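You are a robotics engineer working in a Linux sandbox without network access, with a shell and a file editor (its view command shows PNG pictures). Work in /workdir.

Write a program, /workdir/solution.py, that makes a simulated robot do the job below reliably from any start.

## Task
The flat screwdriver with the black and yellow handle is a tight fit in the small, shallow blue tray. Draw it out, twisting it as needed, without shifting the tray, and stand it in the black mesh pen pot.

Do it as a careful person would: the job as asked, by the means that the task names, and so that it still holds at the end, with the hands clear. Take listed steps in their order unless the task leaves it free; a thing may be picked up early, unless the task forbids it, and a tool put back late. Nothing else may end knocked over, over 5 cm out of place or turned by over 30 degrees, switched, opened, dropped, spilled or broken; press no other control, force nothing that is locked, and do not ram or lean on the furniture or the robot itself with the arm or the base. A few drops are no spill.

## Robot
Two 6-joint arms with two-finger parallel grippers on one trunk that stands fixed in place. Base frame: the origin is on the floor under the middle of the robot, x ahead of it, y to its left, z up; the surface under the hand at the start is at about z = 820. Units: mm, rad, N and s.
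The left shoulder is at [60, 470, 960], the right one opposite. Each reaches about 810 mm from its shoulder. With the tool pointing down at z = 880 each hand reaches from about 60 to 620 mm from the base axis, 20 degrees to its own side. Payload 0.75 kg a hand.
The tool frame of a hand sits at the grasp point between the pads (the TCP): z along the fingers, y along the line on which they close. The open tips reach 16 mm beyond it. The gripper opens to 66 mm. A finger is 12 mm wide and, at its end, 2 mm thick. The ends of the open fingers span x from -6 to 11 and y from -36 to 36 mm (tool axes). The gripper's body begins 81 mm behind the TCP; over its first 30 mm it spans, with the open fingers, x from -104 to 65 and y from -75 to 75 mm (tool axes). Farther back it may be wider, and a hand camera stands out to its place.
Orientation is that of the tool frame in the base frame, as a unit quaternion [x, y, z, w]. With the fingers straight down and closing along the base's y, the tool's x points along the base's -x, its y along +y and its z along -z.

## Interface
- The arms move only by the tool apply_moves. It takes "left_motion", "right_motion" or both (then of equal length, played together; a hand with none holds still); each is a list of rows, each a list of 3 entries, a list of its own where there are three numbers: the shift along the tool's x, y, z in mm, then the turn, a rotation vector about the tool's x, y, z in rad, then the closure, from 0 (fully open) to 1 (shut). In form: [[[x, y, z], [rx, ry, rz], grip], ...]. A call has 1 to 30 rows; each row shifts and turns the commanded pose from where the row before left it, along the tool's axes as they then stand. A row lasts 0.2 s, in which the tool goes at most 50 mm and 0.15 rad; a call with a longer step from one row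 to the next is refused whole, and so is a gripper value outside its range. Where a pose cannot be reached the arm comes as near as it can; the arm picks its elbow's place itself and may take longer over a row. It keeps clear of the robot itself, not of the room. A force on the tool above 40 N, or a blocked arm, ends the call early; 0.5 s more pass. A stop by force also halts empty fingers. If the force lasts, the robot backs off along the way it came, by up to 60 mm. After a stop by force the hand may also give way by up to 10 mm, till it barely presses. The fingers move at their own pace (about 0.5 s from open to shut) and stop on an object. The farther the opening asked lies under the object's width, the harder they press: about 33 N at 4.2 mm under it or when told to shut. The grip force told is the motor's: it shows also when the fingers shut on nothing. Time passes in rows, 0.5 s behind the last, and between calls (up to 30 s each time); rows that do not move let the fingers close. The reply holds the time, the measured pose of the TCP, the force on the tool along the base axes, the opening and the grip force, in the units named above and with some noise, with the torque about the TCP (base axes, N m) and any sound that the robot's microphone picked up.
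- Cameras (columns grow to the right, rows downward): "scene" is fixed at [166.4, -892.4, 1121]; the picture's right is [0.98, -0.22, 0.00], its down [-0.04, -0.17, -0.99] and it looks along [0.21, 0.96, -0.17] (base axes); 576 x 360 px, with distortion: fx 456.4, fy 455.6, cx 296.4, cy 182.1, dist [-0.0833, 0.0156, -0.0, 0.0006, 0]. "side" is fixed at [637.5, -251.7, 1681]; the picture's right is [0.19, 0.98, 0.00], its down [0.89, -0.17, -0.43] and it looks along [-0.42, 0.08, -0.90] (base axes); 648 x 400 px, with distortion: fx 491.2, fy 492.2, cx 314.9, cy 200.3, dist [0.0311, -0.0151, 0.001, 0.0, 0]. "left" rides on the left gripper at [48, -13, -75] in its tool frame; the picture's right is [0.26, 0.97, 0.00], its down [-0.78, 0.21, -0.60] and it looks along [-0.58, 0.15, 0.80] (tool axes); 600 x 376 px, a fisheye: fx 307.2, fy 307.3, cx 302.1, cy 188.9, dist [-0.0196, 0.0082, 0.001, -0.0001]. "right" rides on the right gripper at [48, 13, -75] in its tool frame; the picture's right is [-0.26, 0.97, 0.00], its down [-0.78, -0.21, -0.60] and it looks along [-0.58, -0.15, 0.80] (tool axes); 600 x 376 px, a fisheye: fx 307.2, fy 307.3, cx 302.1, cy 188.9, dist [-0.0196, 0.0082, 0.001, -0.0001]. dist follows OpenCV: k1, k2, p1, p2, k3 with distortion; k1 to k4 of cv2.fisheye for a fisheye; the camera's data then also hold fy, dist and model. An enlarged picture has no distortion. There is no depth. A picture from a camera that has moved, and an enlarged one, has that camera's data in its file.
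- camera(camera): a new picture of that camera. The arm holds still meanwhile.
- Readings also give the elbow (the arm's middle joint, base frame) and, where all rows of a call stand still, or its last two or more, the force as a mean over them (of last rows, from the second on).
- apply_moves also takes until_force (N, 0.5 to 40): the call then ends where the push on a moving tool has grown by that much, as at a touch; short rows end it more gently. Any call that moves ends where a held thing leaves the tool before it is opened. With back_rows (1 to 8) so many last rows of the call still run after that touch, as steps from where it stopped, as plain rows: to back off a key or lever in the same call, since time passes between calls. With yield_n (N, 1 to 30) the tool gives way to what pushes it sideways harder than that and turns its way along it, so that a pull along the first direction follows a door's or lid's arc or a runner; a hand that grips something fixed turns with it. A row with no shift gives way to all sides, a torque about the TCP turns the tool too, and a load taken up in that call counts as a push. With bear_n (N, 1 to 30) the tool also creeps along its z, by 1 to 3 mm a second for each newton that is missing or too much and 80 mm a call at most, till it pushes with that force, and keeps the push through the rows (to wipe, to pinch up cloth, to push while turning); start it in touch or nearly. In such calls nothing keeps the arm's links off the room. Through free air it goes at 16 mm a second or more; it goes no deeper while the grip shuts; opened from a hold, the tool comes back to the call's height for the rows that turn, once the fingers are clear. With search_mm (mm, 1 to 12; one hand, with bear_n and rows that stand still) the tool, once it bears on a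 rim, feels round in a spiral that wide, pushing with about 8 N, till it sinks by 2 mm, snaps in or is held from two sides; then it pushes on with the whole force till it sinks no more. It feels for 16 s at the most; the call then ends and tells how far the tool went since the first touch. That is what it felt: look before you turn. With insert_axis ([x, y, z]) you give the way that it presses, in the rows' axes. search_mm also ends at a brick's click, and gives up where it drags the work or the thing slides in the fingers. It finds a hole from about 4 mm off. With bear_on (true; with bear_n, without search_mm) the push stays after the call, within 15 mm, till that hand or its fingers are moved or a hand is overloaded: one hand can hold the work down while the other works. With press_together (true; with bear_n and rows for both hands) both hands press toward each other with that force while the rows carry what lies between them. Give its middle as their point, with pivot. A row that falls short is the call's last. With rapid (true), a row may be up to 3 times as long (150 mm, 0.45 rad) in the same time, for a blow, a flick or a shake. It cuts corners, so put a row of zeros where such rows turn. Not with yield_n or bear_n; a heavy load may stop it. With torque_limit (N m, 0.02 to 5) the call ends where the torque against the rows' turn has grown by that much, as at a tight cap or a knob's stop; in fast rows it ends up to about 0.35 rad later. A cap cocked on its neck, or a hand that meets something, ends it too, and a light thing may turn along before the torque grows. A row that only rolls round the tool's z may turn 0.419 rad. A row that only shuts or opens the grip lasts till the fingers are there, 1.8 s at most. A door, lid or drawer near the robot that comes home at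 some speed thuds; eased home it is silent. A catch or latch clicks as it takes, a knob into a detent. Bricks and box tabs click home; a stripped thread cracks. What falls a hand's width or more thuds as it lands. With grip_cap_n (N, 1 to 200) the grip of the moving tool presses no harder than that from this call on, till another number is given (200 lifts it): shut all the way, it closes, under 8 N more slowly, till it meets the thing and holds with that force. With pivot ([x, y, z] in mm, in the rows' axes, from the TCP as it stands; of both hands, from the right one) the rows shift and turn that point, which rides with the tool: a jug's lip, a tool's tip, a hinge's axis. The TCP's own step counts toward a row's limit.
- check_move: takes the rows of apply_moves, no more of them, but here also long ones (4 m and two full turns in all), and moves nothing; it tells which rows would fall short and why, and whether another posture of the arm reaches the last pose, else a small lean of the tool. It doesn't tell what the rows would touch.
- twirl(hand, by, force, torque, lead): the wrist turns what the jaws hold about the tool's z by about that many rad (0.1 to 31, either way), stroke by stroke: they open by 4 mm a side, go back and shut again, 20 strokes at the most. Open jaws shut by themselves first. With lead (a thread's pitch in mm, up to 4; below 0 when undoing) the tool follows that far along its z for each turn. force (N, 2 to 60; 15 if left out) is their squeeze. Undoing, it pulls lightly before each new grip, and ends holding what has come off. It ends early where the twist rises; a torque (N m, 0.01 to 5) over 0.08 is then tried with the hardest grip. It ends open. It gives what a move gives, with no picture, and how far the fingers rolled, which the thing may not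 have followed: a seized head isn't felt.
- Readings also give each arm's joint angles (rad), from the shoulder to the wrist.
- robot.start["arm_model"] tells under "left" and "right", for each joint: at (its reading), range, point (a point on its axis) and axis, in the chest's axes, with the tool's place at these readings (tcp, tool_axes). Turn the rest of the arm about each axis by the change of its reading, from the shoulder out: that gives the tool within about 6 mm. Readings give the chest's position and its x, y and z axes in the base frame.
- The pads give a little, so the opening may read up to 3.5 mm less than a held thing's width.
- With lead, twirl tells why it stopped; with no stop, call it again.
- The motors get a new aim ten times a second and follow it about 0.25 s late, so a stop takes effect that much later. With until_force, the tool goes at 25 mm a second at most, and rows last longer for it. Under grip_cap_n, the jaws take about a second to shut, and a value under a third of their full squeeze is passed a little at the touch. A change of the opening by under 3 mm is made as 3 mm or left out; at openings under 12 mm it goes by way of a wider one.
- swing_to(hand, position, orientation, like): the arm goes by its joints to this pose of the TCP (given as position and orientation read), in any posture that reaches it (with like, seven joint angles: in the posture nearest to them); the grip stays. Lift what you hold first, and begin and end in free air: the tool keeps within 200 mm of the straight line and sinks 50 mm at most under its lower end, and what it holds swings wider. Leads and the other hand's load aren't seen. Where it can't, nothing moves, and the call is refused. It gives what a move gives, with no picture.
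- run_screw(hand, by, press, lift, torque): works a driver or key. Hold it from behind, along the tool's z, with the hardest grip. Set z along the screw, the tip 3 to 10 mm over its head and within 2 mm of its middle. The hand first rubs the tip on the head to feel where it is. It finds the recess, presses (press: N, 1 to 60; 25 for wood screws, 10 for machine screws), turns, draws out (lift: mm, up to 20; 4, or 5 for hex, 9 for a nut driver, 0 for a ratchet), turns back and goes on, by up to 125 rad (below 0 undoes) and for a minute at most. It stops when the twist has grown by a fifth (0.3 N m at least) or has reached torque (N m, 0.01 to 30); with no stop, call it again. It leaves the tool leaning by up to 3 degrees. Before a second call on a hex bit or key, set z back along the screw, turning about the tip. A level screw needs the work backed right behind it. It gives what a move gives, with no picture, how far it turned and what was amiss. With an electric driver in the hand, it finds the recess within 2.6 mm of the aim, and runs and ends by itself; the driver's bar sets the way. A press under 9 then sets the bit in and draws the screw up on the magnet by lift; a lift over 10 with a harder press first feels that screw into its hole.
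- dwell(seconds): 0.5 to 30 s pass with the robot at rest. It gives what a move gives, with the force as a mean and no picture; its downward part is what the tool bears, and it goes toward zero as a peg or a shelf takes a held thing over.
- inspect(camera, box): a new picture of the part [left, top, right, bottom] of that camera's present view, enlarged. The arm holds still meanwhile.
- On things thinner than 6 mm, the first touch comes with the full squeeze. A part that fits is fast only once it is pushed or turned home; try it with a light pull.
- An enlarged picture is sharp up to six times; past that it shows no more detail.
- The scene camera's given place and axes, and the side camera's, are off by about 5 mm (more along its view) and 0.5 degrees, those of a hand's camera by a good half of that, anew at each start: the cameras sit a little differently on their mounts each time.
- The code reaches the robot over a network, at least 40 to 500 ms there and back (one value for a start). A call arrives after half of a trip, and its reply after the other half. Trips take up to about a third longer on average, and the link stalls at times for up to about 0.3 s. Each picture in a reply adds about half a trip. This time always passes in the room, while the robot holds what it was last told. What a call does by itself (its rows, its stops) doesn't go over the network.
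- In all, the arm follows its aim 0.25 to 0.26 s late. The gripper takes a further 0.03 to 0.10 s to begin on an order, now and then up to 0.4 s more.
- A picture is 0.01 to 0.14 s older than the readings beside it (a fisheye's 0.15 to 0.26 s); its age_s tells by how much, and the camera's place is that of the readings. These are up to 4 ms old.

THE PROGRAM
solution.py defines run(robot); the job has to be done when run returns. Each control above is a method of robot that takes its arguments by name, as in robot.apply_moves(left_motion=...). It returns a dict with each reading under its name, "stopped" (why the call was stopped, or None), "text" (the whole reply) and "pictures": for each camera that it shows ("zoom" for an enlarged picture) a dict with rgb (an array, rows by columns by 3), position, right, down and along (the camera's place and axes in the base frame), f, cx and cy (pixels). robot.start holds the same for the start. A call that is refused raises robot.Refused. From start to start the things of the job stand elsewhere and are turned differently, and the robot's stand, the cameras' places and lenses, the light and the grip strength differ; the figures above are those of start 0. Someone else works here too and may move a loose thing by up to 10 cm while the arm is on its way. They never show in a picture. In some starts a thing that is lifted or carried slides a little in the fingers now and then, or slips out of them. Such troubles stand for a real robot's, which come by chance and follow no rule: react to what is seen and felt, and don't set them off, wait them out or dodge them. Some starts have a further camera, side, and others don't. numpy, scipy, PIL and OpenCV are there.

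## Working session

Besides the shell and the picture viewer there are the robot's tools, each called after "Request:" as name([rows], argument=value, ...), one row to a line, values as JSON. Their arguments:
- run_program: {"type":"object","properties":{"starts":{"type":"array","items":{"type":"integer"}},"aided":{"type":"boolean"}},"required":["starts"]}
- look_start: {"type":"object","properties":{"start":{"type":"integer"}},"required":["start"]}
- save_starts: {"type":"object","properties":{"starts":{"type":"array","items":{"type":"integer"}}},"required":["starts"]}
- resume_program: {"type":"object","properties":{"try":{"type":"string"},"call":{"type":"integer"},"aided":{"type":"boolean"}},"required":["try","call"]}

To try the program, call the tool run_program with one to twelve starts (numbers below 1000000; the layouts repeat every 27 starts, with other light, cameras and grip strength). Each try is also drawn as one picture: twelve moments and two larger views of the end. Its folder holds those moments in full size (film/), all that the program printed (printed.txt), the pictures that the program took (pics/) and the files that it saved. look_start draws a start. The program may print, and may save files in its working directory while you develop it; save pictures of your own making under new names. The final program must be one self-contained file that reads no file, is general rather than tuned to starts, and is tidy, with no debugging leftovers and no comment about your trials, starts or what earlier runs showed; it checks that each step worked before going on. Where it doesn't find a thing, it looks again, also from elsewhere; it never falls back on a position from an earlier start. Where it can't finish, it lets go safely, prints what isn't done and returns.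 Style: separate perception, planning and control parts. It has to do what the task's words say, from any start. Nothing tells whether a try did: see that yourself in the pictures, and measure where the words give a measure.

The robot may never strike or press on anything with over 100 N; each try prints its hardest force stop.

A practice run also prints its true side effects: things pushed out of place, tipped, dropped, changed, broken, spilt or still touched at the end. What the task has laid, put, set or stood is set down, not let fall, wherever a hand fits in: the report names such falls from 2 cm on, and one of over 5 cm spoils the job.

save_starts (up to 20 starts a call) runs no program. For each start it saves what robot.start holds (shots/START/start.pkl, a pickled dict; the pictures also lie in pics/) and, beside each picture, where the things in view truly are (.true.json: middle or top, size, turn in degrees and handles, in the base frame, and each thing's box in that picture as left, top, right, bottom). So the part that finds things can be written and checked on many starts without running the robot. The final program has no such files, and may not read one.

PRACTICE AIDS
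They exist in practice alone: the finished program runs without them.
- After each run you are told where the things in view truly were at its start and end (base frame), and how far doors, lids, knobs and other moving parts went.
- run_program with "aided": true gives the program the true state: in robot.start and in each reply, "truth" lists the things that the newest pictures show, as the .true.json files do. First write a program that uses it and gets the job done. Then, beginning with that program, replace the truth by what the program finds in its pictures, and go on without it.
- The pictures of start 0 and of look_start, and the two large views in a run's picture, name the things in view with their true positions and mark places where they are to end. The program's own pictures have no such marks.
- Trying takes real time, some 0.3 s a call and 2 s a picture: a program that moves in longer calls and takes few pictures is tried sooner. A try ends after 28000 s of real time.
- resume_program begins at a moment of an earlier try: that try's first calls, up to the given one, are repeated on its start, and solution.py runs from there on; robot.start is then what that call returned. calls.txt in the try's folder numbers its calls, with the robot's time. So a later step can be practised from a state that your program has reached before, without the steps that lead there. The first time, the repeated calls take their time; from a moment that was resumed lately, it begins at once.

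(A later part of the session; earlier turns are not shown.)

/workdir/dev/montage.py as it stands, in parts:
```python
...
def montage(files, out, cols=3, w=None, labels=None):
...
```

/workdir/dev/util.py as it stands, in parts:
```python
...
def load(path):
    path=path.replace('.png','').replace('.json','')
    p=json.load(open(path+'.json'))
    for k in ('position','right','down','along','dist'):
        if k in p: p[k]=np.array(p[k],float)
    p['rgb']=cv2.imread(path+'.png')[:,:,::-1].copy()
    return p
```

View /workdir/dev/m1.png

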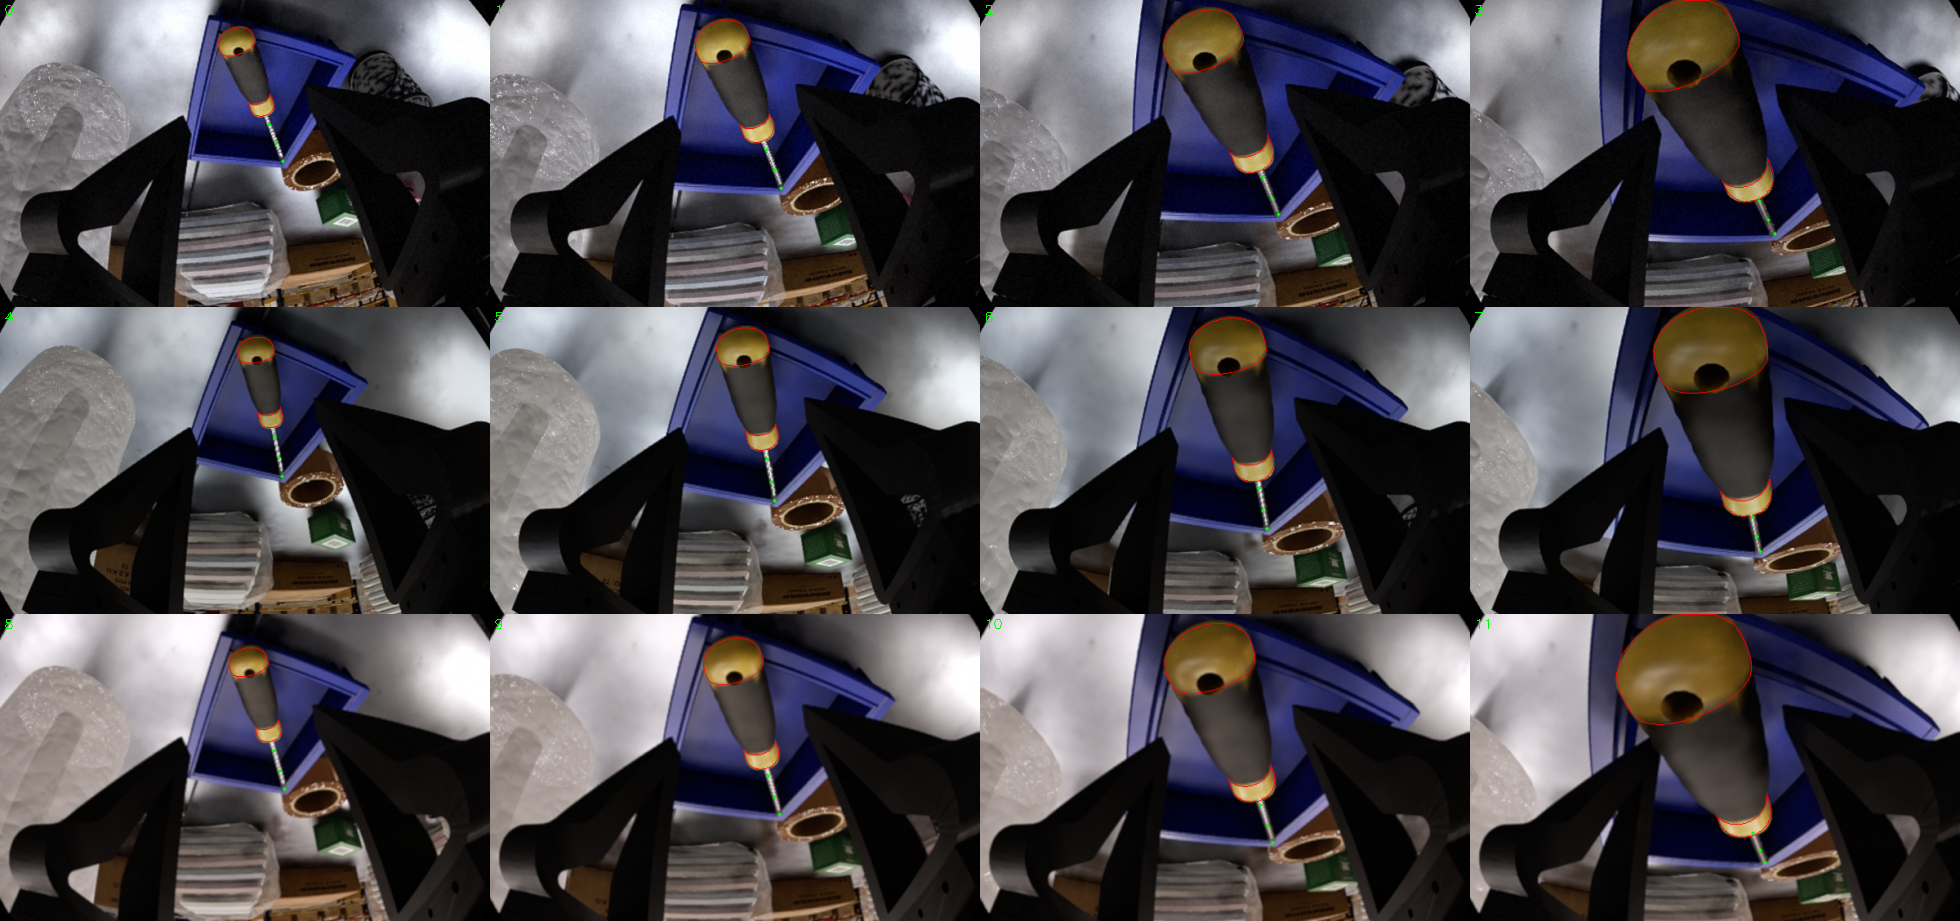

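```bash
cd /workdir && ls -la . src dev runs | head -120 && cat src/a_common.py src/b_view.py src/c_driver.py
```

```text
.:
total 40
drwxr-xr-x  8 agent agent 4096 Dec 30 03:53 .
drwxr-xr-x 22 root  root  4096 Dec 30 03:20 ..
drwxr-xr-x  2 agent agent 4096 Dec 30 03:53 dev
drwxr-xr-x  2 agent agent 4096 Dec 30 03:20 pics
drwxr-xr-x 19 agent agent 4096 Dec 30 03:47 runs
drwxr-xr-x 44 agent agent 4096 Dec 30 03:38 shots
-rw-r--r--  1 agent agent 6510 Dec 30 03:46 solution.py
drwxr-xr-x  2 agent agent 4096 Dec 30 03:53 src
drwxr-xr-x  3 agent agent 4096 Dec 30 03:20 start0

dev:
total 5648
drwxr-xr-x 2 agent agent    4096 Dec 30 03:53 .
drwxr-xr-x 8 agent agent    4096 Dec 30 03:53 ..
-rw-r--r-- 1 agent agent     956 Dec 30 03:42 cam.py
-rw-r--r-- 1 agent agent    3951 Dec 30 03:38 exp_base.py
-rw-r--r-- 1 agent agent 2458647 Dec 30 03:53 m1.png
-rw-r--r-- 1 agent agent 3288209 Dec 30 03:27 m2.png
-rw-r--r-- 1 agent agent     823 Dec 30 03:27 montage.py
-rw-r--r-- 1 agent agent    1815 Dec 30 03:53 t_driver.py
-rw-r--r-- 1 agent agent    2246 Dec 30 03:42 traycal.py
-rw-r--r-- 1 agent agent     304 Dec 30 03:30 util.py

runs:
total 76
drwxr-xr-x 19 agent agent 4096 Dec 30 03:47 .
drwxr-xr-x  8 agent agent 4096 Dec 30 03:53 ..
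drwxr-xr-x  4 agent agent 4096 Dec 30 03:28 003_start10
drwxr-xr-x  4 agent agent 4096 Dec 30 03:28 003_start6
drwxr-xr-x  4 agent agent 4096 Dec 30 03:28 003_start9
drwxr-xr-x  4 agent agent 4096 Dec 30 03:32 004_start10
drwxr-xr-x  4 agent agent 4096 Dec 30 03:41 006_start10
drwxr-xr-x  4 agent agent 4096 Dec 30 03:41 006_start9
drwxr-xr-x  4 agent agent 4096 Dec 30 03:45 007_start12
drwxr-xr-x  4 agent agent 4096 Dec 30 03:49 008_start0
drwxr-xr-x  4 agent agent 4096 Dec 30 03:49 008_start1
drwxr-xr-x  4 agent agent 4096 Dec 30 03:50 008_start12
drwxr-xr-x  4 agent agent 4096 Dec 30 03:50 008_start14
drwxr-xr-x  4 agent agent 4096 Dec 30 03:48 008_start16
drwxr-xr-x  4 agent agent 4096 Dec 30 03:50 008_start17
drwxr-xr-x  4 agent agent 4096 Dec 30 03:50 008_start2
drwxr-xr-x  4 agent agent 4096 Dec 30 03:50 008_start21
drwxr-xr-x  4 agent agent 4096 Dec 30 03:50 008_start5
drwxr-xr-x  4 agent agent 4096 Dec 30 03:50 008_start7

src:
total 20
drwxr-xr-x 2 agent agent 4096 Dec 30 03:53 .
drwxr-xr-x 8 agent agent 4096 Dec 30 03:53 ..
-rw-r--r-- 1 agent agent 2728 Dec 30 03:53 a_common.py
-rw-r--r-- 1 agent agent 3524 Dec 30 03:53 b_view.py
-rw-r--r-- 1 agent agent 3818 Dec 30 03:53 c_driver.py
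"""Takes the black and yellow screwdriver out of the blue tray and stands it, tip down, in the mesh pen pot.

Perception finds the things in the pictures by fitting their shapes, planning chooses hands, poses and
paths from the arms' kinematics, and control moves the arms while it keeps looking through the hand cameras.
Lengths are in mm and angles in rad, in the base frame unless a name says otherwise.
"""
import itertools
from collections import namedtuple

import cv2
import numpy as np
from scipy import ndimage
from scipy.optimize import least_squares
from scipy.spatial.transform import Rotation

UP = np.array([0.0, 0.0, 1.0])
TABLE_Z = 820.0
WORK_AREA = ((180.0, 760.0), (-480.0, 520.0))

# The screwdriver, measured along its axis from the butt of the handle.
DRIVER_LENGTH = 214.0
HANDLE_STATIONS = np.array([0.0, 1.0, 3.0, 6.0, 10.0, 15.0, 40.0, 58.0, 68.0, 76.0, 82.0, 90.0, 96.0, 100.0, 103.0, 104.0])
HANDLE_RADII = np.array([5.0, 9.0, 13.0, 15.7, 16.8, 17.2, 17.0, 16.5, 14.9, 13.3, 12.9, 13.6, 14.0, 13.2, 10.5, 7.0])
CAP_END, COLLAR_START = 15.5, 81.0
CAP_MIDDLE, COLLAR_MIDDLE = 8.0, 92.0
HANDLE_RADIUS = 16.0

TRAY_HEIGHT = 50.0
POT_RADIUS, POT_INNER_RADIUS, POT_HEIGHT, POT_RING, POT_FLOOR = 40.0, 36.3, 98.0, 8.0, 4.0


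def unit(v):
    v = np.asarray(v, float)
    return v / np.maximum(np.linalg.norm(v, axis=-1, keepdims=True), 1e-9)


def level(v):
    return np.asarray(v, float) * [1.0, 1.0, 0.0]


def heading(v):
    return float(np.arctan2(v[1], v[0]))


def bearing(angle):
    return np.array([np.cos(angle), np.sin(angle), 0.0])


def turn(rotvec):
    return Rotation.from_rotvec(rotvec).as_matrix()


def rotvec_of(matrix):
    return Rotation.from_matrix(matrix).as_rotvec()


def ramp(x, low, high):
    return np.clip((x - low) / (high - low), 0.0, 1.0)


class Pose(namedtuple("Pose", "position axes")):
    """A frame: its origin, and its axes as the columns of a matrix."""

    def to_base(self, points):
        return self.position + np.asarray(points, float) @ self.axes.T

    def to_local(self, points):
        return (np.asarray(points, float) - self.position) @ self.axes

    def shifted(self, offset):
        return Pose(self.position + offset, self.axes)


class Driver(namedtuple("Driver", "butt axis")):
    """The screwdriver: the butt of its handle and the direction from there to its tip."""

    def at(self, station):
        return self.butt + np.multiply.outer(station, self.axis)

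    @property
    def tip(self):
        return self.at(DRIVER_LENGTH)

    def seen_from(self, pose):
        return Driver(pose.to_local(self.butt), self.axis @ pose.axes)

    def carried_by(self, pose):
        return Driver(pose.to_base(self.butt), pose.axes @ self.axis)


# ---------------------------------------------------------------- perception


class View:
    """A picture together with its camera."""

    def __init__(self, picture, name):
        self.name = name
        self.rgb = np.asarray(picture["rgb"], np.float32)
        self.height, self.width = self.rgb.shape[:2]
        u, _, vt = np.linalg.svd(np.stack([picture["right"], picture["down"], picture["along"]], 1))
        self.pose = Pose(np.asarray(picture["position"], float), u @ vt)
        self.focal = np.array([picture["f"], picture.get("fy", picture["f"])], float)
        self.centre = np.array([picture["cx"], picture["cy"]], float)
        self.dist = np.asarray(picture.get("dist", np.zeros(5)), float)
        self.fisheye = picture.get("model") == "fisheye"
        self.colour = self._balanced()
        self.yellow = self._yellowness()

    def _balanced(self):
        """The picture without its colour cast, judged from its grey parts."""
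        sample = cv2.blur(self.rgb, (5, 5))[::4, ::4].reshape(-1, 3)
        top, low = sample.max(1), sample.min(1)
        grey = sample[(top > 35) & (top < 240) & (top - low < 0.2 * top)]
        if len(grey) < 100:
            return self.rgb
        return self.rgb / np.median(grey / grey.mean(1, keepdims=True), 0).astype(np.float32)

    def _yellowness(self):
        red, green, blue = cv2.split(cv2.GaussianBlur(self.colour, (0, 0), 0.6))
        saturation = (np.minimum(red, green) - blue) / (np.maximum(red, green) + 25.0)
        hue = (green - blue) / np.maximum(red - blue, 1.0)
        return ramp(saturation, 0.10, 0.24) * ramp(hue, 0.54, 0.64) * ramp(hue, 1.3, 1.1)

    def project(self, points):
        x, y, z = np.moveaxis(self.pose.to_local(points), -1, 0)
        k = self.dist
        if self.fisheye:
            radius = np.hypot(x, y) + 1e-9
            angle = np.minimum(np.arctan2(radius, z), 1.5)
            scale = angle * np.polyval([k[3], k[2], k[1], k[0], 1.0], angle**2) / radius
            u, v = x * scale, y * scale
        else:
            x, y = np.clip([x, y] / np.maximum(z, 1e-3), -1.2, 1.2)
            r2 = x * x + y * y
            scale = np.polyval([k[4], k[1], k[0], 1.0], r2)
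            u = x * scale + 2 * k[2] * x * y + k[3] * (r2 + 2 * x * x)
            v = y * scale + 2 * k[3] * x * y + k[2] * (r2 + 2 * y * y)
        return np.stack([u, v], -1) * self.focal + self.centre

    def rays(self, pixels):
        """Unit directions of the given pixels."""
        flat = ((np.asarray(pixels, float) - self.centre) / self.focal).reshape(-1, 1, 2)
        if self.fisheye:
            flat = cv2.fisheye.undistortPoints(flat, np.eye(3), self.dist[:4])
        else:
            flat = cv2.undistortPoints(flat, np.eye(3), self.dist)
        local = np.concatenate([flat.reshape(-1, 2), np.ones((len(flat), 1))], 1)
        return unit(local @ self.pose.axes.T)

    def on_level(self, pixels, z):
        """Where the given pixels meet the level plane at height z."""
        rays = self.rays(pixels)
        return self.pose.position + rays * ((z - self.pose.position[2]) / np.minimum(rays[:, 2:], -1e-3))

    def contains(self, pixels, margin=1):
        return np.all((pixels >= margin) & (pixels <= [self.width - 1 - margin, self.height - 1 - margin]), -1)

    def pixels_per_mm(self, point):
        return self.focal[0] / np.linalg.norm(point - self.pose.position)


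def sample(image, pixels):
    return ndimage.map_coordinates(image, [pixels[..., 1], pixels[..., 0]], order=1, mode="nearest")


def render_yellow(origin, rays, driver, girth, blur):
    """How yellow each ray would look if the handle, its radii scaled by girth, lay as given."""
    offset = origin - driver.butt
    along = rays @ driver.axis
    across = np.maximum(1.0 - along**2, 0.01)
    start = offset @ driver.axis
    nearest = -(rays @ offset - start * along) / across
    miss2 = np.maximum(offset @ offset - start**2 - nearest**2 * across, 0.0)
    depth = np.outer(np.sqrt(1.0 / across), np.linspace(-19.0, 19.0, 21))
    station = (start + nearest * along)[:, None] + depth * along[:, None]
    radial = np.sqrt(miss2[:, None] + depth**2 * across[:, None])
    outside = np.maximum(radial - girth * np.interp(station, HANDLE_STATIONS, HANDLE_RADII),
                         np.maximum(-station, station - HANDLE_STATIONS[-1]))
    rows = np.arange(len(rays))
    entered = outside < 0
    hit = entered.any(1)
    first = np.where(hit, entered.argmax(1), outside.argmin(1))
    before = np.maximum(first - 1, 0)
    back = np.where(hit, -outside[rows, first] / np.maximum(outside[rows, before] - outside[rows, first], 1e-6), 0.0)
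    met = station[rows, first] + np.clip(back, 0, 1) * (station[rows, before] - station[rows, first])
    band = ramp(np.maximum(CAP_END - met, met - COLLAR_START), -1.5 * blur, 1.5 * blur)
    return band * ramp(outside.min(1), blur, -blur)


def handle_pixels(view, driver, margin):
    """An even spread of pixels over the two yellow ends and what lies round them, with a weight each."""
    pixels, weights = [], []
    for station in (CAP_MIDDLE, COLLAR_MIDDLE):
        point = driver.at(station)
        radius = (HANDLE_RADIUS + 4.0 + margin) * view.pixels_per_mm(point)
        steps = np.linspace(-1.0, 1.0, 36)
        disc = np.stack(np.meshgrid(steps, steps), -1).reshape(-1, 2)
        patch = view.project(point) + 1.1 * radius * disc[np.hypot(*disc.T) <= 1.0]
        pixels.append(patch[view.contains(patch)])
    return np.concatenate(pixels)


def fit_driver(view, guess, place_sigma, pitch_sigma, girth=1.0, girth_sigma=0.03):
    """Fits the handle's yellow ends to the picture. Gives the screwdriver and the overlap reached, 0 to 1."""
    middle = guess.at(50.0)
    side = unit(np.cross(UP, guess.axis) if abs(guess.axis[2]) < 0.9 else view.pose.axes[:, 0])
    normal = unit(np.cross(guess.axis, side))
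    side = np.cross(normal, guess.axis)
    sigma = np.array([*place_sigma, 0.3, pitch_sigma, girth_sigma])

    def decode(x):
        axis = unit(guess.axis + x[3] * side + x[4] * normal)
        return Driver(middle + x[:3] - 50.0 * axis, axis), girth + x[5]

    x = np.zeros(6)
    scale = view.pixels_per_mm(middle)
    for blur, margin in ((5.0, 14.0), (2.5, 7.0), (max(1.0, 1.2 / scale), 3.0)):
        pixels = handle_pixels(view, decode(x)[0], margin)
        if len(pixels) < 200:
            return guess, 0.0
        seen = sample(cv2.GaussianBlur(view.yellow, (0, 0), max(0.45 * blur * scale, 0.3)), pixels)
        rays = view.rays(pixels)

        def misfit(x):
            return np.concatenate([render_yellow(view.pose.position, rays, *decode(x), blur) - seen, x / sigma])

        steps = np.array([1.0, 1.0, 1.0, 0.01, 0.01, 0.02]) * blur * 0.3
        for _ in range(8):
            error = misfit(x)
            slopes = np.stack([(misfit(x + d) - error) / h for d, h in zip(np.diag(steps), steps)], 1)
            change = np.linalg.lstsq(slopes, -error, rcond=None)[0]
            x = x + change / max(1.0, np.abs(change / steps).max() / 8.0)
            if np.abs(change / steps).max() < 0.4:
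                break
    driver, girth = decode(x)
    drawn = render_yellow(view.pose.position, rays, driver, girth, blur)
    fit_driver.girth = girth
    return driver, float(np.minimum(drawn, seen).sum() / max(np.maximum(drawn, seen).sum(), 1.0))
```

```bash
cd /workdir && cat solution.py && cat dev/t_driver.py dev/util.py dev/montage.py
```

```text
import numpy as np, cv2, time, pickle
from scipy.spatial.transform import Rotation as Rot
np.set_printoptions(precision=1, suppress=True, linewidth=200)
def unit(v): v=np.asarray(v,float); return v/np.linalg.norm(v)
def things(r): return {t['name']:t for t in r.get('truth',[])}
def Rz(a): return Rot.from_rotvec([0,0,a]).as_matrix()
def Ry(a): return Rot.from_rotvec([0,a,0]).as_matrix()
LO=np.array([-3.054,-1.815,0.035,-3.054,-1.83,-3.054]); HI=np.array([3.054,1.22,3.106,3.054,2.199,3.054])
class Kin:
    def __init__(s,side):
        s.sg=1 if side=='right' else -1; s.S=np.array([60,-470.*s.sg,960])
    def fk(s,q):
        A=Rz(s.sg*q[0])@Ry(q[1]); e=s.S+A@[59.55,0,300]; B=A@Ry(q[2]); w=e+B@[0,0,300]
        R=B@Rz(s.sg*q[3])@Ry(q[4])@Rz(s.sg*q[5]); return w+R@[0,0,199.8],R
    def ik(s,p,R):
        w=p-R@[0,0,199.8]-s.S; a=np.arctan2(w[1],w[0]); r=np.hypot(w[0],w[1]); L=np.linalg.norm(w)
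        l1=np.hypot(59.55,300); off=np.arctan2(59.55,300); c=(L*L-l1*l1-9e4)/(600*l1)
        if abs(c)>1: return []
        b=np.arccos(c); q4=b+off; q2=np.arctan2(r,w[2])-np.arctan2(300*np.sin(b),l1+300*np.cos(b))-off
        W=(Rz(a)@Ry(q2+q4)).T@R; out=[]
        for f in (1,-1):
            q6=f*np.arccos(np.clip(W[2,2],-1,1)); q5=np.arctan2(f*W[1,2],f*W[0,2]); q7=np.arctan2(f*W[2,1],-f*W[2,0])
            q=np.array([s.sg*a,q2,q4,s.sg*q5,q6,s.sg*q7])
            if np.all(q>LO) and np.all(q<HI): out.append(q)
        return out
    def near(s,p,R,q0):
        o=s.ik(p,R); return min(o,key=lambda q:np.abs(q-q0).sum()) if o else None
LOG=[]
class Arm:
    def __init__(s,robot,side):
        s.robot,s.side=robot,side; s.K=Kin(side); s.read(robot.start); s.cp,s.cR=s.p.copy(),s.R.copy(); s.grip=0.; s.cq=s.q.copy()
    def read(s,r):
        s.last=r
        s.p=np.array(r[s.side+'_position']); s.R=Rot.from_quat(r[s.side+'_orientation']).as_matrix()
        s.q=np.delete(r[s.side+'_joint angles'],2); s.open=r[s.side+'_opening']; s.F=np.array(r[s.side+'_force'])
    def play(s,poses,hold=0,**kw):
        rows=[]
        for p,R in poses:
            rows.append([(s.cR.T@(p-s.cp)).tolist(),Rot.from_matrix(s.cR.T@R).as_rotvec().tolist(),s.grip]); s.cp,s.cR=p,R
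        rows+=[[[0,0,0],[0,0,0],s.grip]]*hold
        for i in range(0,len(rows),30):
            r=s.robot.apply_moves(**{s.side+'_motion':rows[i:i+30]},**kw); s.read(r)
        q=s.K.near(s.cp,s.cR,s.q); s.cq=s.q if q is None else q
        print(s.side,'t',r['t'],'cmd',s.cp,'err',s.p-s.cp,'q',np.degrees(s.q),'dq',np.degrees(s.q-s.cq).round(2).tolist(),'F',s.F,'open',s.open,'stop',r['stopped'])
        return r
    def go(s,p,R=None,grip=None,step=30,rot=0.12,**kw):
        R=s.cR if R is None else R; p=np.array(p,float)
        if grip is not None: s.grip=grip
        rv=Rot.from_matrix(s.cR.T@R).as_rotvec()
        n=int(max(1,np.ceil(np.linalg.norm(p-s.cp)/step),np.ceil(np.linalg.norm(rv)/rot)))
        return s.play([(s.cp+(p-s.cp)*k/n,s.cR@Rot.from_rotvec(rv*k/n).as_matrix()) for k in range(1,n+1)],**kw)
    def goq(s,q,**kw):
        n=2
        while True:
            P=[s.K.fk(s.cq+(q-s.cq)*k/n) for k in range(n+1)]
            if all(np.linalg.norm(a[0]-b[0])<35 and Rot.from_matrix(a[1].T@b[1]).magnitude()<0.13 for a,b in zip(P,P[1:])) and np.abs(q-s.cq).max()/n<0.15: break
            n+=1
        return s.play(P[1:],**kw)
    def pic(s,tag,cam=None):
        r=s.robot.camera(camera=cam or s.side); p=r['pictures'][cam or s.side]
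        LOG.append(dict(tag=tag,cam=cam or s.side,pic=p,p=s.p,R=s.R,q=s.q,side=s.side,truth=things(r),open=s.open)); return things(r)
def toolR(yaw,a):
    d=np.array([np.cos(yaw),np.sin(yaw),0]); z=np.cos(a)*np.array([0,0,-1.])+np.sin(a)*d
    y=np.array([-np.sin(yaw),np.cos(yaw),0]); return np.stack([np.cross(y,z),y,z],1)
def standR(az,a):
    h=np.array([np.cos(az),np.sin(az),0]); up=np.array([0,0,1.]); z=np.cos(a)*h-np.sin(a)*up; x=np.cos(a)*up+np.sin(a)*h
    return np.stack([x,np.cross(z,x),z],1)
import builtins
OUT=open('trace.txt','w')
def print(*a): builtins.print(*a,file=OUT); OUT.flush()
def run(robot):
    try: go(robot)
    finally: pickle.dump(LOG,open('log.pkl','wb'))
def axis(t):
    c=np.array(t['centre']); return c,unit(c-np.array(t['handles'][0]))
def ready(A,az):
    def pose(a): return A.K.ik(A.K.S+[230*np.cos(a),230*np.sin(a),200],toolR(a,0))[0]
    a0=A.q[0]*A.K.sg; A.goq(pose(a0)); A.goq(pose(az))
def pick(A,T,tilt,tag):
    sd=T['flat screwdriver']; yaw=np.radians(sd['yaw']); d=np.array([np.cos(yaw),np.sin(yaw),0])
    if (np.array(sd['centre'])-sd['handles'][0])@d<0: d=-d; yaw+=np.pi
    g=np.array(sd['centre'])-54*d+[0,0,4]
    R=toolR(yaw,np.radians(tilt)); A.grip=0.2
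    A.goq(A.K.near(g+[0,0,130]-70*d,R,A.q*[1,1,1,0,1,0])); A.pic(tag)
    A.go(g+[0,0,65]-40*d,R); A.pic(tag)
    A.go(g+[0,0,28]-12*d,R); A.pic(tag)
    A.go(g,R,step=10); A.pic(tag)
    A.go(g,R,grip=1,hold=2); A.pic('grip')
    A.go(g+[0,0,120],R,step=15); return A.pic('lift')
def go(robot):
    T=things(robot.start); A=Arm(robot,'right'); L=Arm(robot,'left')
    ready(L,-0.75); ready(A,0.7)
    A.pic('survey');L.pic('survey');A.pic('survey','scene')
    if 'side' in robot.start['pictures']: A.pic('survey','side')
    ready(L,-0.1)
    pick(A,T,15,'app')
    pot=np.array(T['pen pot']['centre']); pot[2]=820; tray=np.array(T['parts tray']['centre'])
    if np.hypot(pot[1]+470,pot[0]-60)>690:
        g=np.array([min(tray[0]-130,400),max(tray[1]+150,-20),840]); R=toolR(0,np.radians(20))
        A.goq(A.K.near(g+[0,0,130],R,A.q)); A.pic('carry')
        for h in (30,10,0,-5,-10): A.go(g+[0,0,h],R,step=10); print(A.pic('lay')['flat screwdriver'])
        A.go(A.cp,grip=0.2,hold=3); A.go(g+[0,0,130]); print(A.pic('laid')['flat screwdriver']); ready(A,0.3)
        t=A.pic('table','scene'); t.update(A.pic('table','side')); print(t['flat screwdriver'])
        A=L; pick(A,t,20,'tapp')
    rad=np.arctan2(pot[1]-A.K.S[1],pot[0]-60); az=rad-np.radians(25)*A.K.sg; R=standR(az,np.radians(20))
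    q=min(A.K.ik(pot+[0,0,98+164+50],R),key=lambda q:abs(q[3])+(q[4]<0)*10)
    A.goq(q); t=A.pic('pot')
    for h in (98+164+20,98+164-40,175):
        c,d=axis(t['flat screwdriver']); tip=c+d*107; pot=np.array(t['pen pot']['centre']); pot[2]=820
        print('tip',tip-pot,t['flat screwdriver'])
        corr=(pot-tip)*[1,1,0]
        p=A.cp+corr; p[2]=820+h
        A.go(p,step=10); t=A.pic('pot')
    p=A.cp.copy(); p[2]=820+160; A.go(p,step=5)
    A.go(A.cp,grip=0,hold=3)
    A.go(A.cp-90*R[:,2],step=10); A.pic('end'); t=A.pic('end','scene')
import sys,pickle,glob,time; sys.path.insert(0,'dev')
exec(''.join(open(f).read() for f in sorted(glob.glob('src/[abc]_*.py'))))
import traycal, cam
from montage import montage
np.set_printoptions(precision=1,suppress=True,linewidth=200)
def draw(v,d,g=1.0):
    im=v.rgb[:,:,::-1].astype(np.uint8).copy()
    yy,xx=np.mgrid[0:v.height,0:v.width]; px=np.stack([xx,yy],-1).reshape(-1,2)
    r=render_yellow(v.pose.position,v.rays(px),d,g,1.0).reshape(v.height,v.width)
    cv2.drawContours(im,cv2.findContours((r>.5).astype(np.uint8),cv2.RETR_LIST,cv2.CHAIN_APPROX_NONE)[0],-1,(0,0,255),1)
    for s in (130,170,214): cv2.circle(im,tuple(int(a) for a in v.project(d.at(s))),2,(0,255,0),-1)
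    return im
if __name__=='__main__':
  ims=[];E=[]
  for f in sorted(glob.glob('runs/00[68]_start*/log.pkl')):
    k=0
    for e in pickle.load(open(f,'rb')):
        if e['tag']!='app': continue
        k+=1
        x,n,r=traycal.fit(cam.View(e['pic']),e['truth']['parts tray'])
        v=View(e['pic'],'right'); v.pose=Pose(v.pose.position+x[:3],turn(x[3:])@v.pose.axes)
        t=e['truth']['flat screwdriver']; y=np.radians(t['yaw']); ax=unit([np.cos(y),np.sin(y),-0.09]); c=np.array(t['centre'])+[0,0,-3]
        g=Driver(c-107*ax,ax); t0=time.time()
        d,q=fit_driver(v,Driver(g.butt+np.random.randn(3)*3,ax),(30,30,30),0.2)
        F=np.stack([bearing(y),bearing(y+np.pi/2),UP],1); err=np.r_[(d.at(53)-np.array(t['centre']))@F,np.degrees([heading(d.axis)-y,np.arcsin(d.axis[2])]),100*fit_driver.girth]
        print(f[5:16],k,err,round(q,2),round(time.time()-t0,2)); E.append((k,err))
        if f[5:16] in('008_start0/','008_start12','008_start2/'): ims.append(draw(v,d,fit_driver.girth))
  for k in (1,2,3,4): A=np.array([e for j,e in E if j==k]); print(k,A.mean(0),A.std(0))
  montage(ims,'dev/m1.png',4,490)
import json, cv2, numpy as np
def load(path):
    path=path.replace('.png','').replace('.json','')
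    p=json.load(open(path+'.json'))
    for k in ('position','right','down','along','dist'):
        if k in p: p[k]=np.array(p[k],float)
    p['rgb']=cv2.imread(path+'.png')[:,:,::-1].copy()
    return p
import sys, cv2, numpy as np
def montage(files, out, cols=3, w=None, labels=None):
    ims=[cv2.imread(f) if isinstance(f,str) else f for f in files]
    if w is None: w=ims[0].shape[1]
    ims=[cv2.resize(i,(w,int(i.shape[0]*w/i.shape[1])),interpolation=cv2.INTER_AREA if w<i.shape[1] else cv2.INTER_CUBIC) for i in ims]
    h=max(i.shape[0] for i in ims)
    rows=(len(ims)+cols-1)//cols
    M=np.zeros((rows*h,cols*w,3),np.uint8)
    for k,i in enumerate(ims):
        r,c=divmod(k,cols)
        M[r*h:r*h+i.shape[0],c*w:(c+1)*w]=i
        lab=labels[k] if labels else (files[k][-34:] if isinstance(files[k],str) else str(k))
        cv2.putText(M,str(lab),(c*w+4,r*h+14),0,0.45,(0,255,0),1)
    cv2.imwrite(out,M)
if __name__=='__main__':
    montage(sys.argv[4:],sys.argv[1],int(sys.argv[2]),int(sys.argv[3]) or None)
```

```bash
cd /workdir && cat dev/traycal.py dev/cam.py && cat > dev/show.py <<'E'
import sys,pickle,numpy as np; sys.path.insert(0,'dev')
from montage import montage
L=pickle.load(open(sys.argv[1]+'/log.pkl','rb'))
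sel=[(i,e) for i,e in enumerate(L) if len(sys.argv)<3 or e['tag'] in sys.argv[2:]]
montage([e['pic']['rgb'][:,:,::-1].copy() for i,e in sel],'dev/m1.png',4,490,[f"{i} {e['tag']} {e['cam']}" for i,e in sel])
E
python3 dev/show.py runs/008_start12 survey app grip lift table tapp pot end
```

```text
import sys; sys.path.insert(0,'dev')
from cam import *
from scipy.optimize import least_squares
from scipy.ndimage import map_coordinates, gaussian_filter
import pickle
np.set_printoptions(precision=1,suppress=True,linewidth=200)
def fit(v,tray,draw=None):
    c=np.array(tray['centre']); 
    im=v.rgb.astype(float); b=(im[...,2]-np.maximum(im[...,0],im[...,1]))/(im[...,2]+12); B=gaussian_filter(np.clip(b/0.25,0,1),0.7)
    dark=gaussian_filter(im.max(2),1)<30
    P=[];N=[]
    for t in np.linspace(-.95,.95,40):
        for sg in (1,-1):
            P+= [[100*t,80*sg,869],[100*sg,80*t,869]]; N+=[[0,sg,0],[sg,0,0]]
    P=np.array(P)+[c[0],c[1],0]; N=np.array(N,float)
    keep=((P-v.pos)*N).sum(1)>0
    P[~keep,2]=860
    def cam(x,Q): return v.pix((Q-v.pos-x[:3])@(Rot.from_rotvec(x[3:]).as_matrix()@v.R))
    x=np.zeros(6)
    for w in (30,30,20,12,8,5,4,3):
        uv=cam(x,P); T=cam(x,P+np.cross(N,[0,0,1.]))-uv; n=np.stack([T[:,1],-T[:,0]],1); n/=np.linalg.norm(n,axis=1)[:,None]; n*=np.sign(((cam(x,P+N)-uv)*n).sum(1))[:,None]
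        ts=np.arange(-w,w+.1,.25); S=uv[:,None]+ts[None,:,None]*n[:,None]
        val=map_coordinates(B,[S[...,1],S[...,0]],order=1,cval=np.nan); g=val[:,:-4]-val[:,4:]; g=np.nan_to_num(g); k=g.argmax(1); o=ts[k+2]; E=uv+o[:,None]*n
        out=E+3*n; ok=(g.max(1)>0.2)&(map_coordinates(dark*1.,[out[:,1],out[:,0]],order=0,cval=1)<.5)
        x=least_squares(lambda x:np.r_[((cam(x,P[ok])-E[ok])*n[ok]).sum(1),x[:3]/30,x[3:]/.3],x,loss='cauchy',f_scale=max(.5,w/6)).x
    res=((cam(x,P[ok])-E[ok])*n[ok]).sum(1)
    if draw is not None:
        o=v.rgb[:,:,::-1].copy()
        for p in cam(x,P): cv2.circle(o,tuple(int(round(a)) for a in p),1,(0,255,0),-1)
        draw.append(o)
    return x,ok.sum(),np.median(np.abs(res))
if __name__=='__main__':
    D=[]
    for f in sys.argv[1:]:
        for e in pickle.load(open(f,'rb')):
            if e['tag']!='app': continue
            v=View(e['pic']); x,n,r=fit(v,e['truth']['parts tray'],D)
            dR=Rot.from_rotvec(x[3:]).as_matrix(); tcp=v.pos+x[:3]+dR@(e['p']-v.pos)
            print(f[-22:],'cam',x[:3],'rot(tool)',np.degrees(e['R'].T@x[3:]),'tcp err',tcp-e['p'],n,round(r,2))
    from montage import montage
    montage(D,'dev/m1.png',5,380)
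import numpy as np, cv2
from scipy.spatial.transform import Rotation as Rot
class View:
    def __init__(s,p):
        s.rgb=p['rgb']; s.pos=np.array(p['position'],float)
        u,_,vt=np.linalg.svd(np.stack([p['right'],p['down'],p['along']],1)); s.R=u@vt
        s.f=np.array([p['f'],p.get('fy',p['f'])]); s.c=np.array([p['cx'],p['cy']]); s.model=p.get('model'); s.k=p.get('dist')
    def pix(s,c):
        x,y,z=c[...,0],c[...,1],c[...,2]
        if s.model=='fisheye':
            r=np.hypot(x,y)+1e-9; t=np.arctan2(r,z); t2=t*t; k=s.k
            m=t*(1+t2*(k[0]+t2*(k[1]+t2*(k[2]+t2*k[3]))))/r; u,v=x*m,y*m
        else:
            z=np.maximum(z,1e-3); u,v=x/z,y/z
            if s.model:
                k=s.k; r2=u*u+v*v; g=1+r2*(k[0]+r2*(k[1]+r2*k[4]))
                u,v=u*g+2*k[2]*u*v+k[3]*(r2+2*u*u),v*g+k[2]*(r2+2*v*v)+2*k[3]*u*v
        return np.stack([u,v],-1)*s.f+s.c
    def project(s,P): return s.pix((np.asarray(P,float)-s.pos)@s.R)
```

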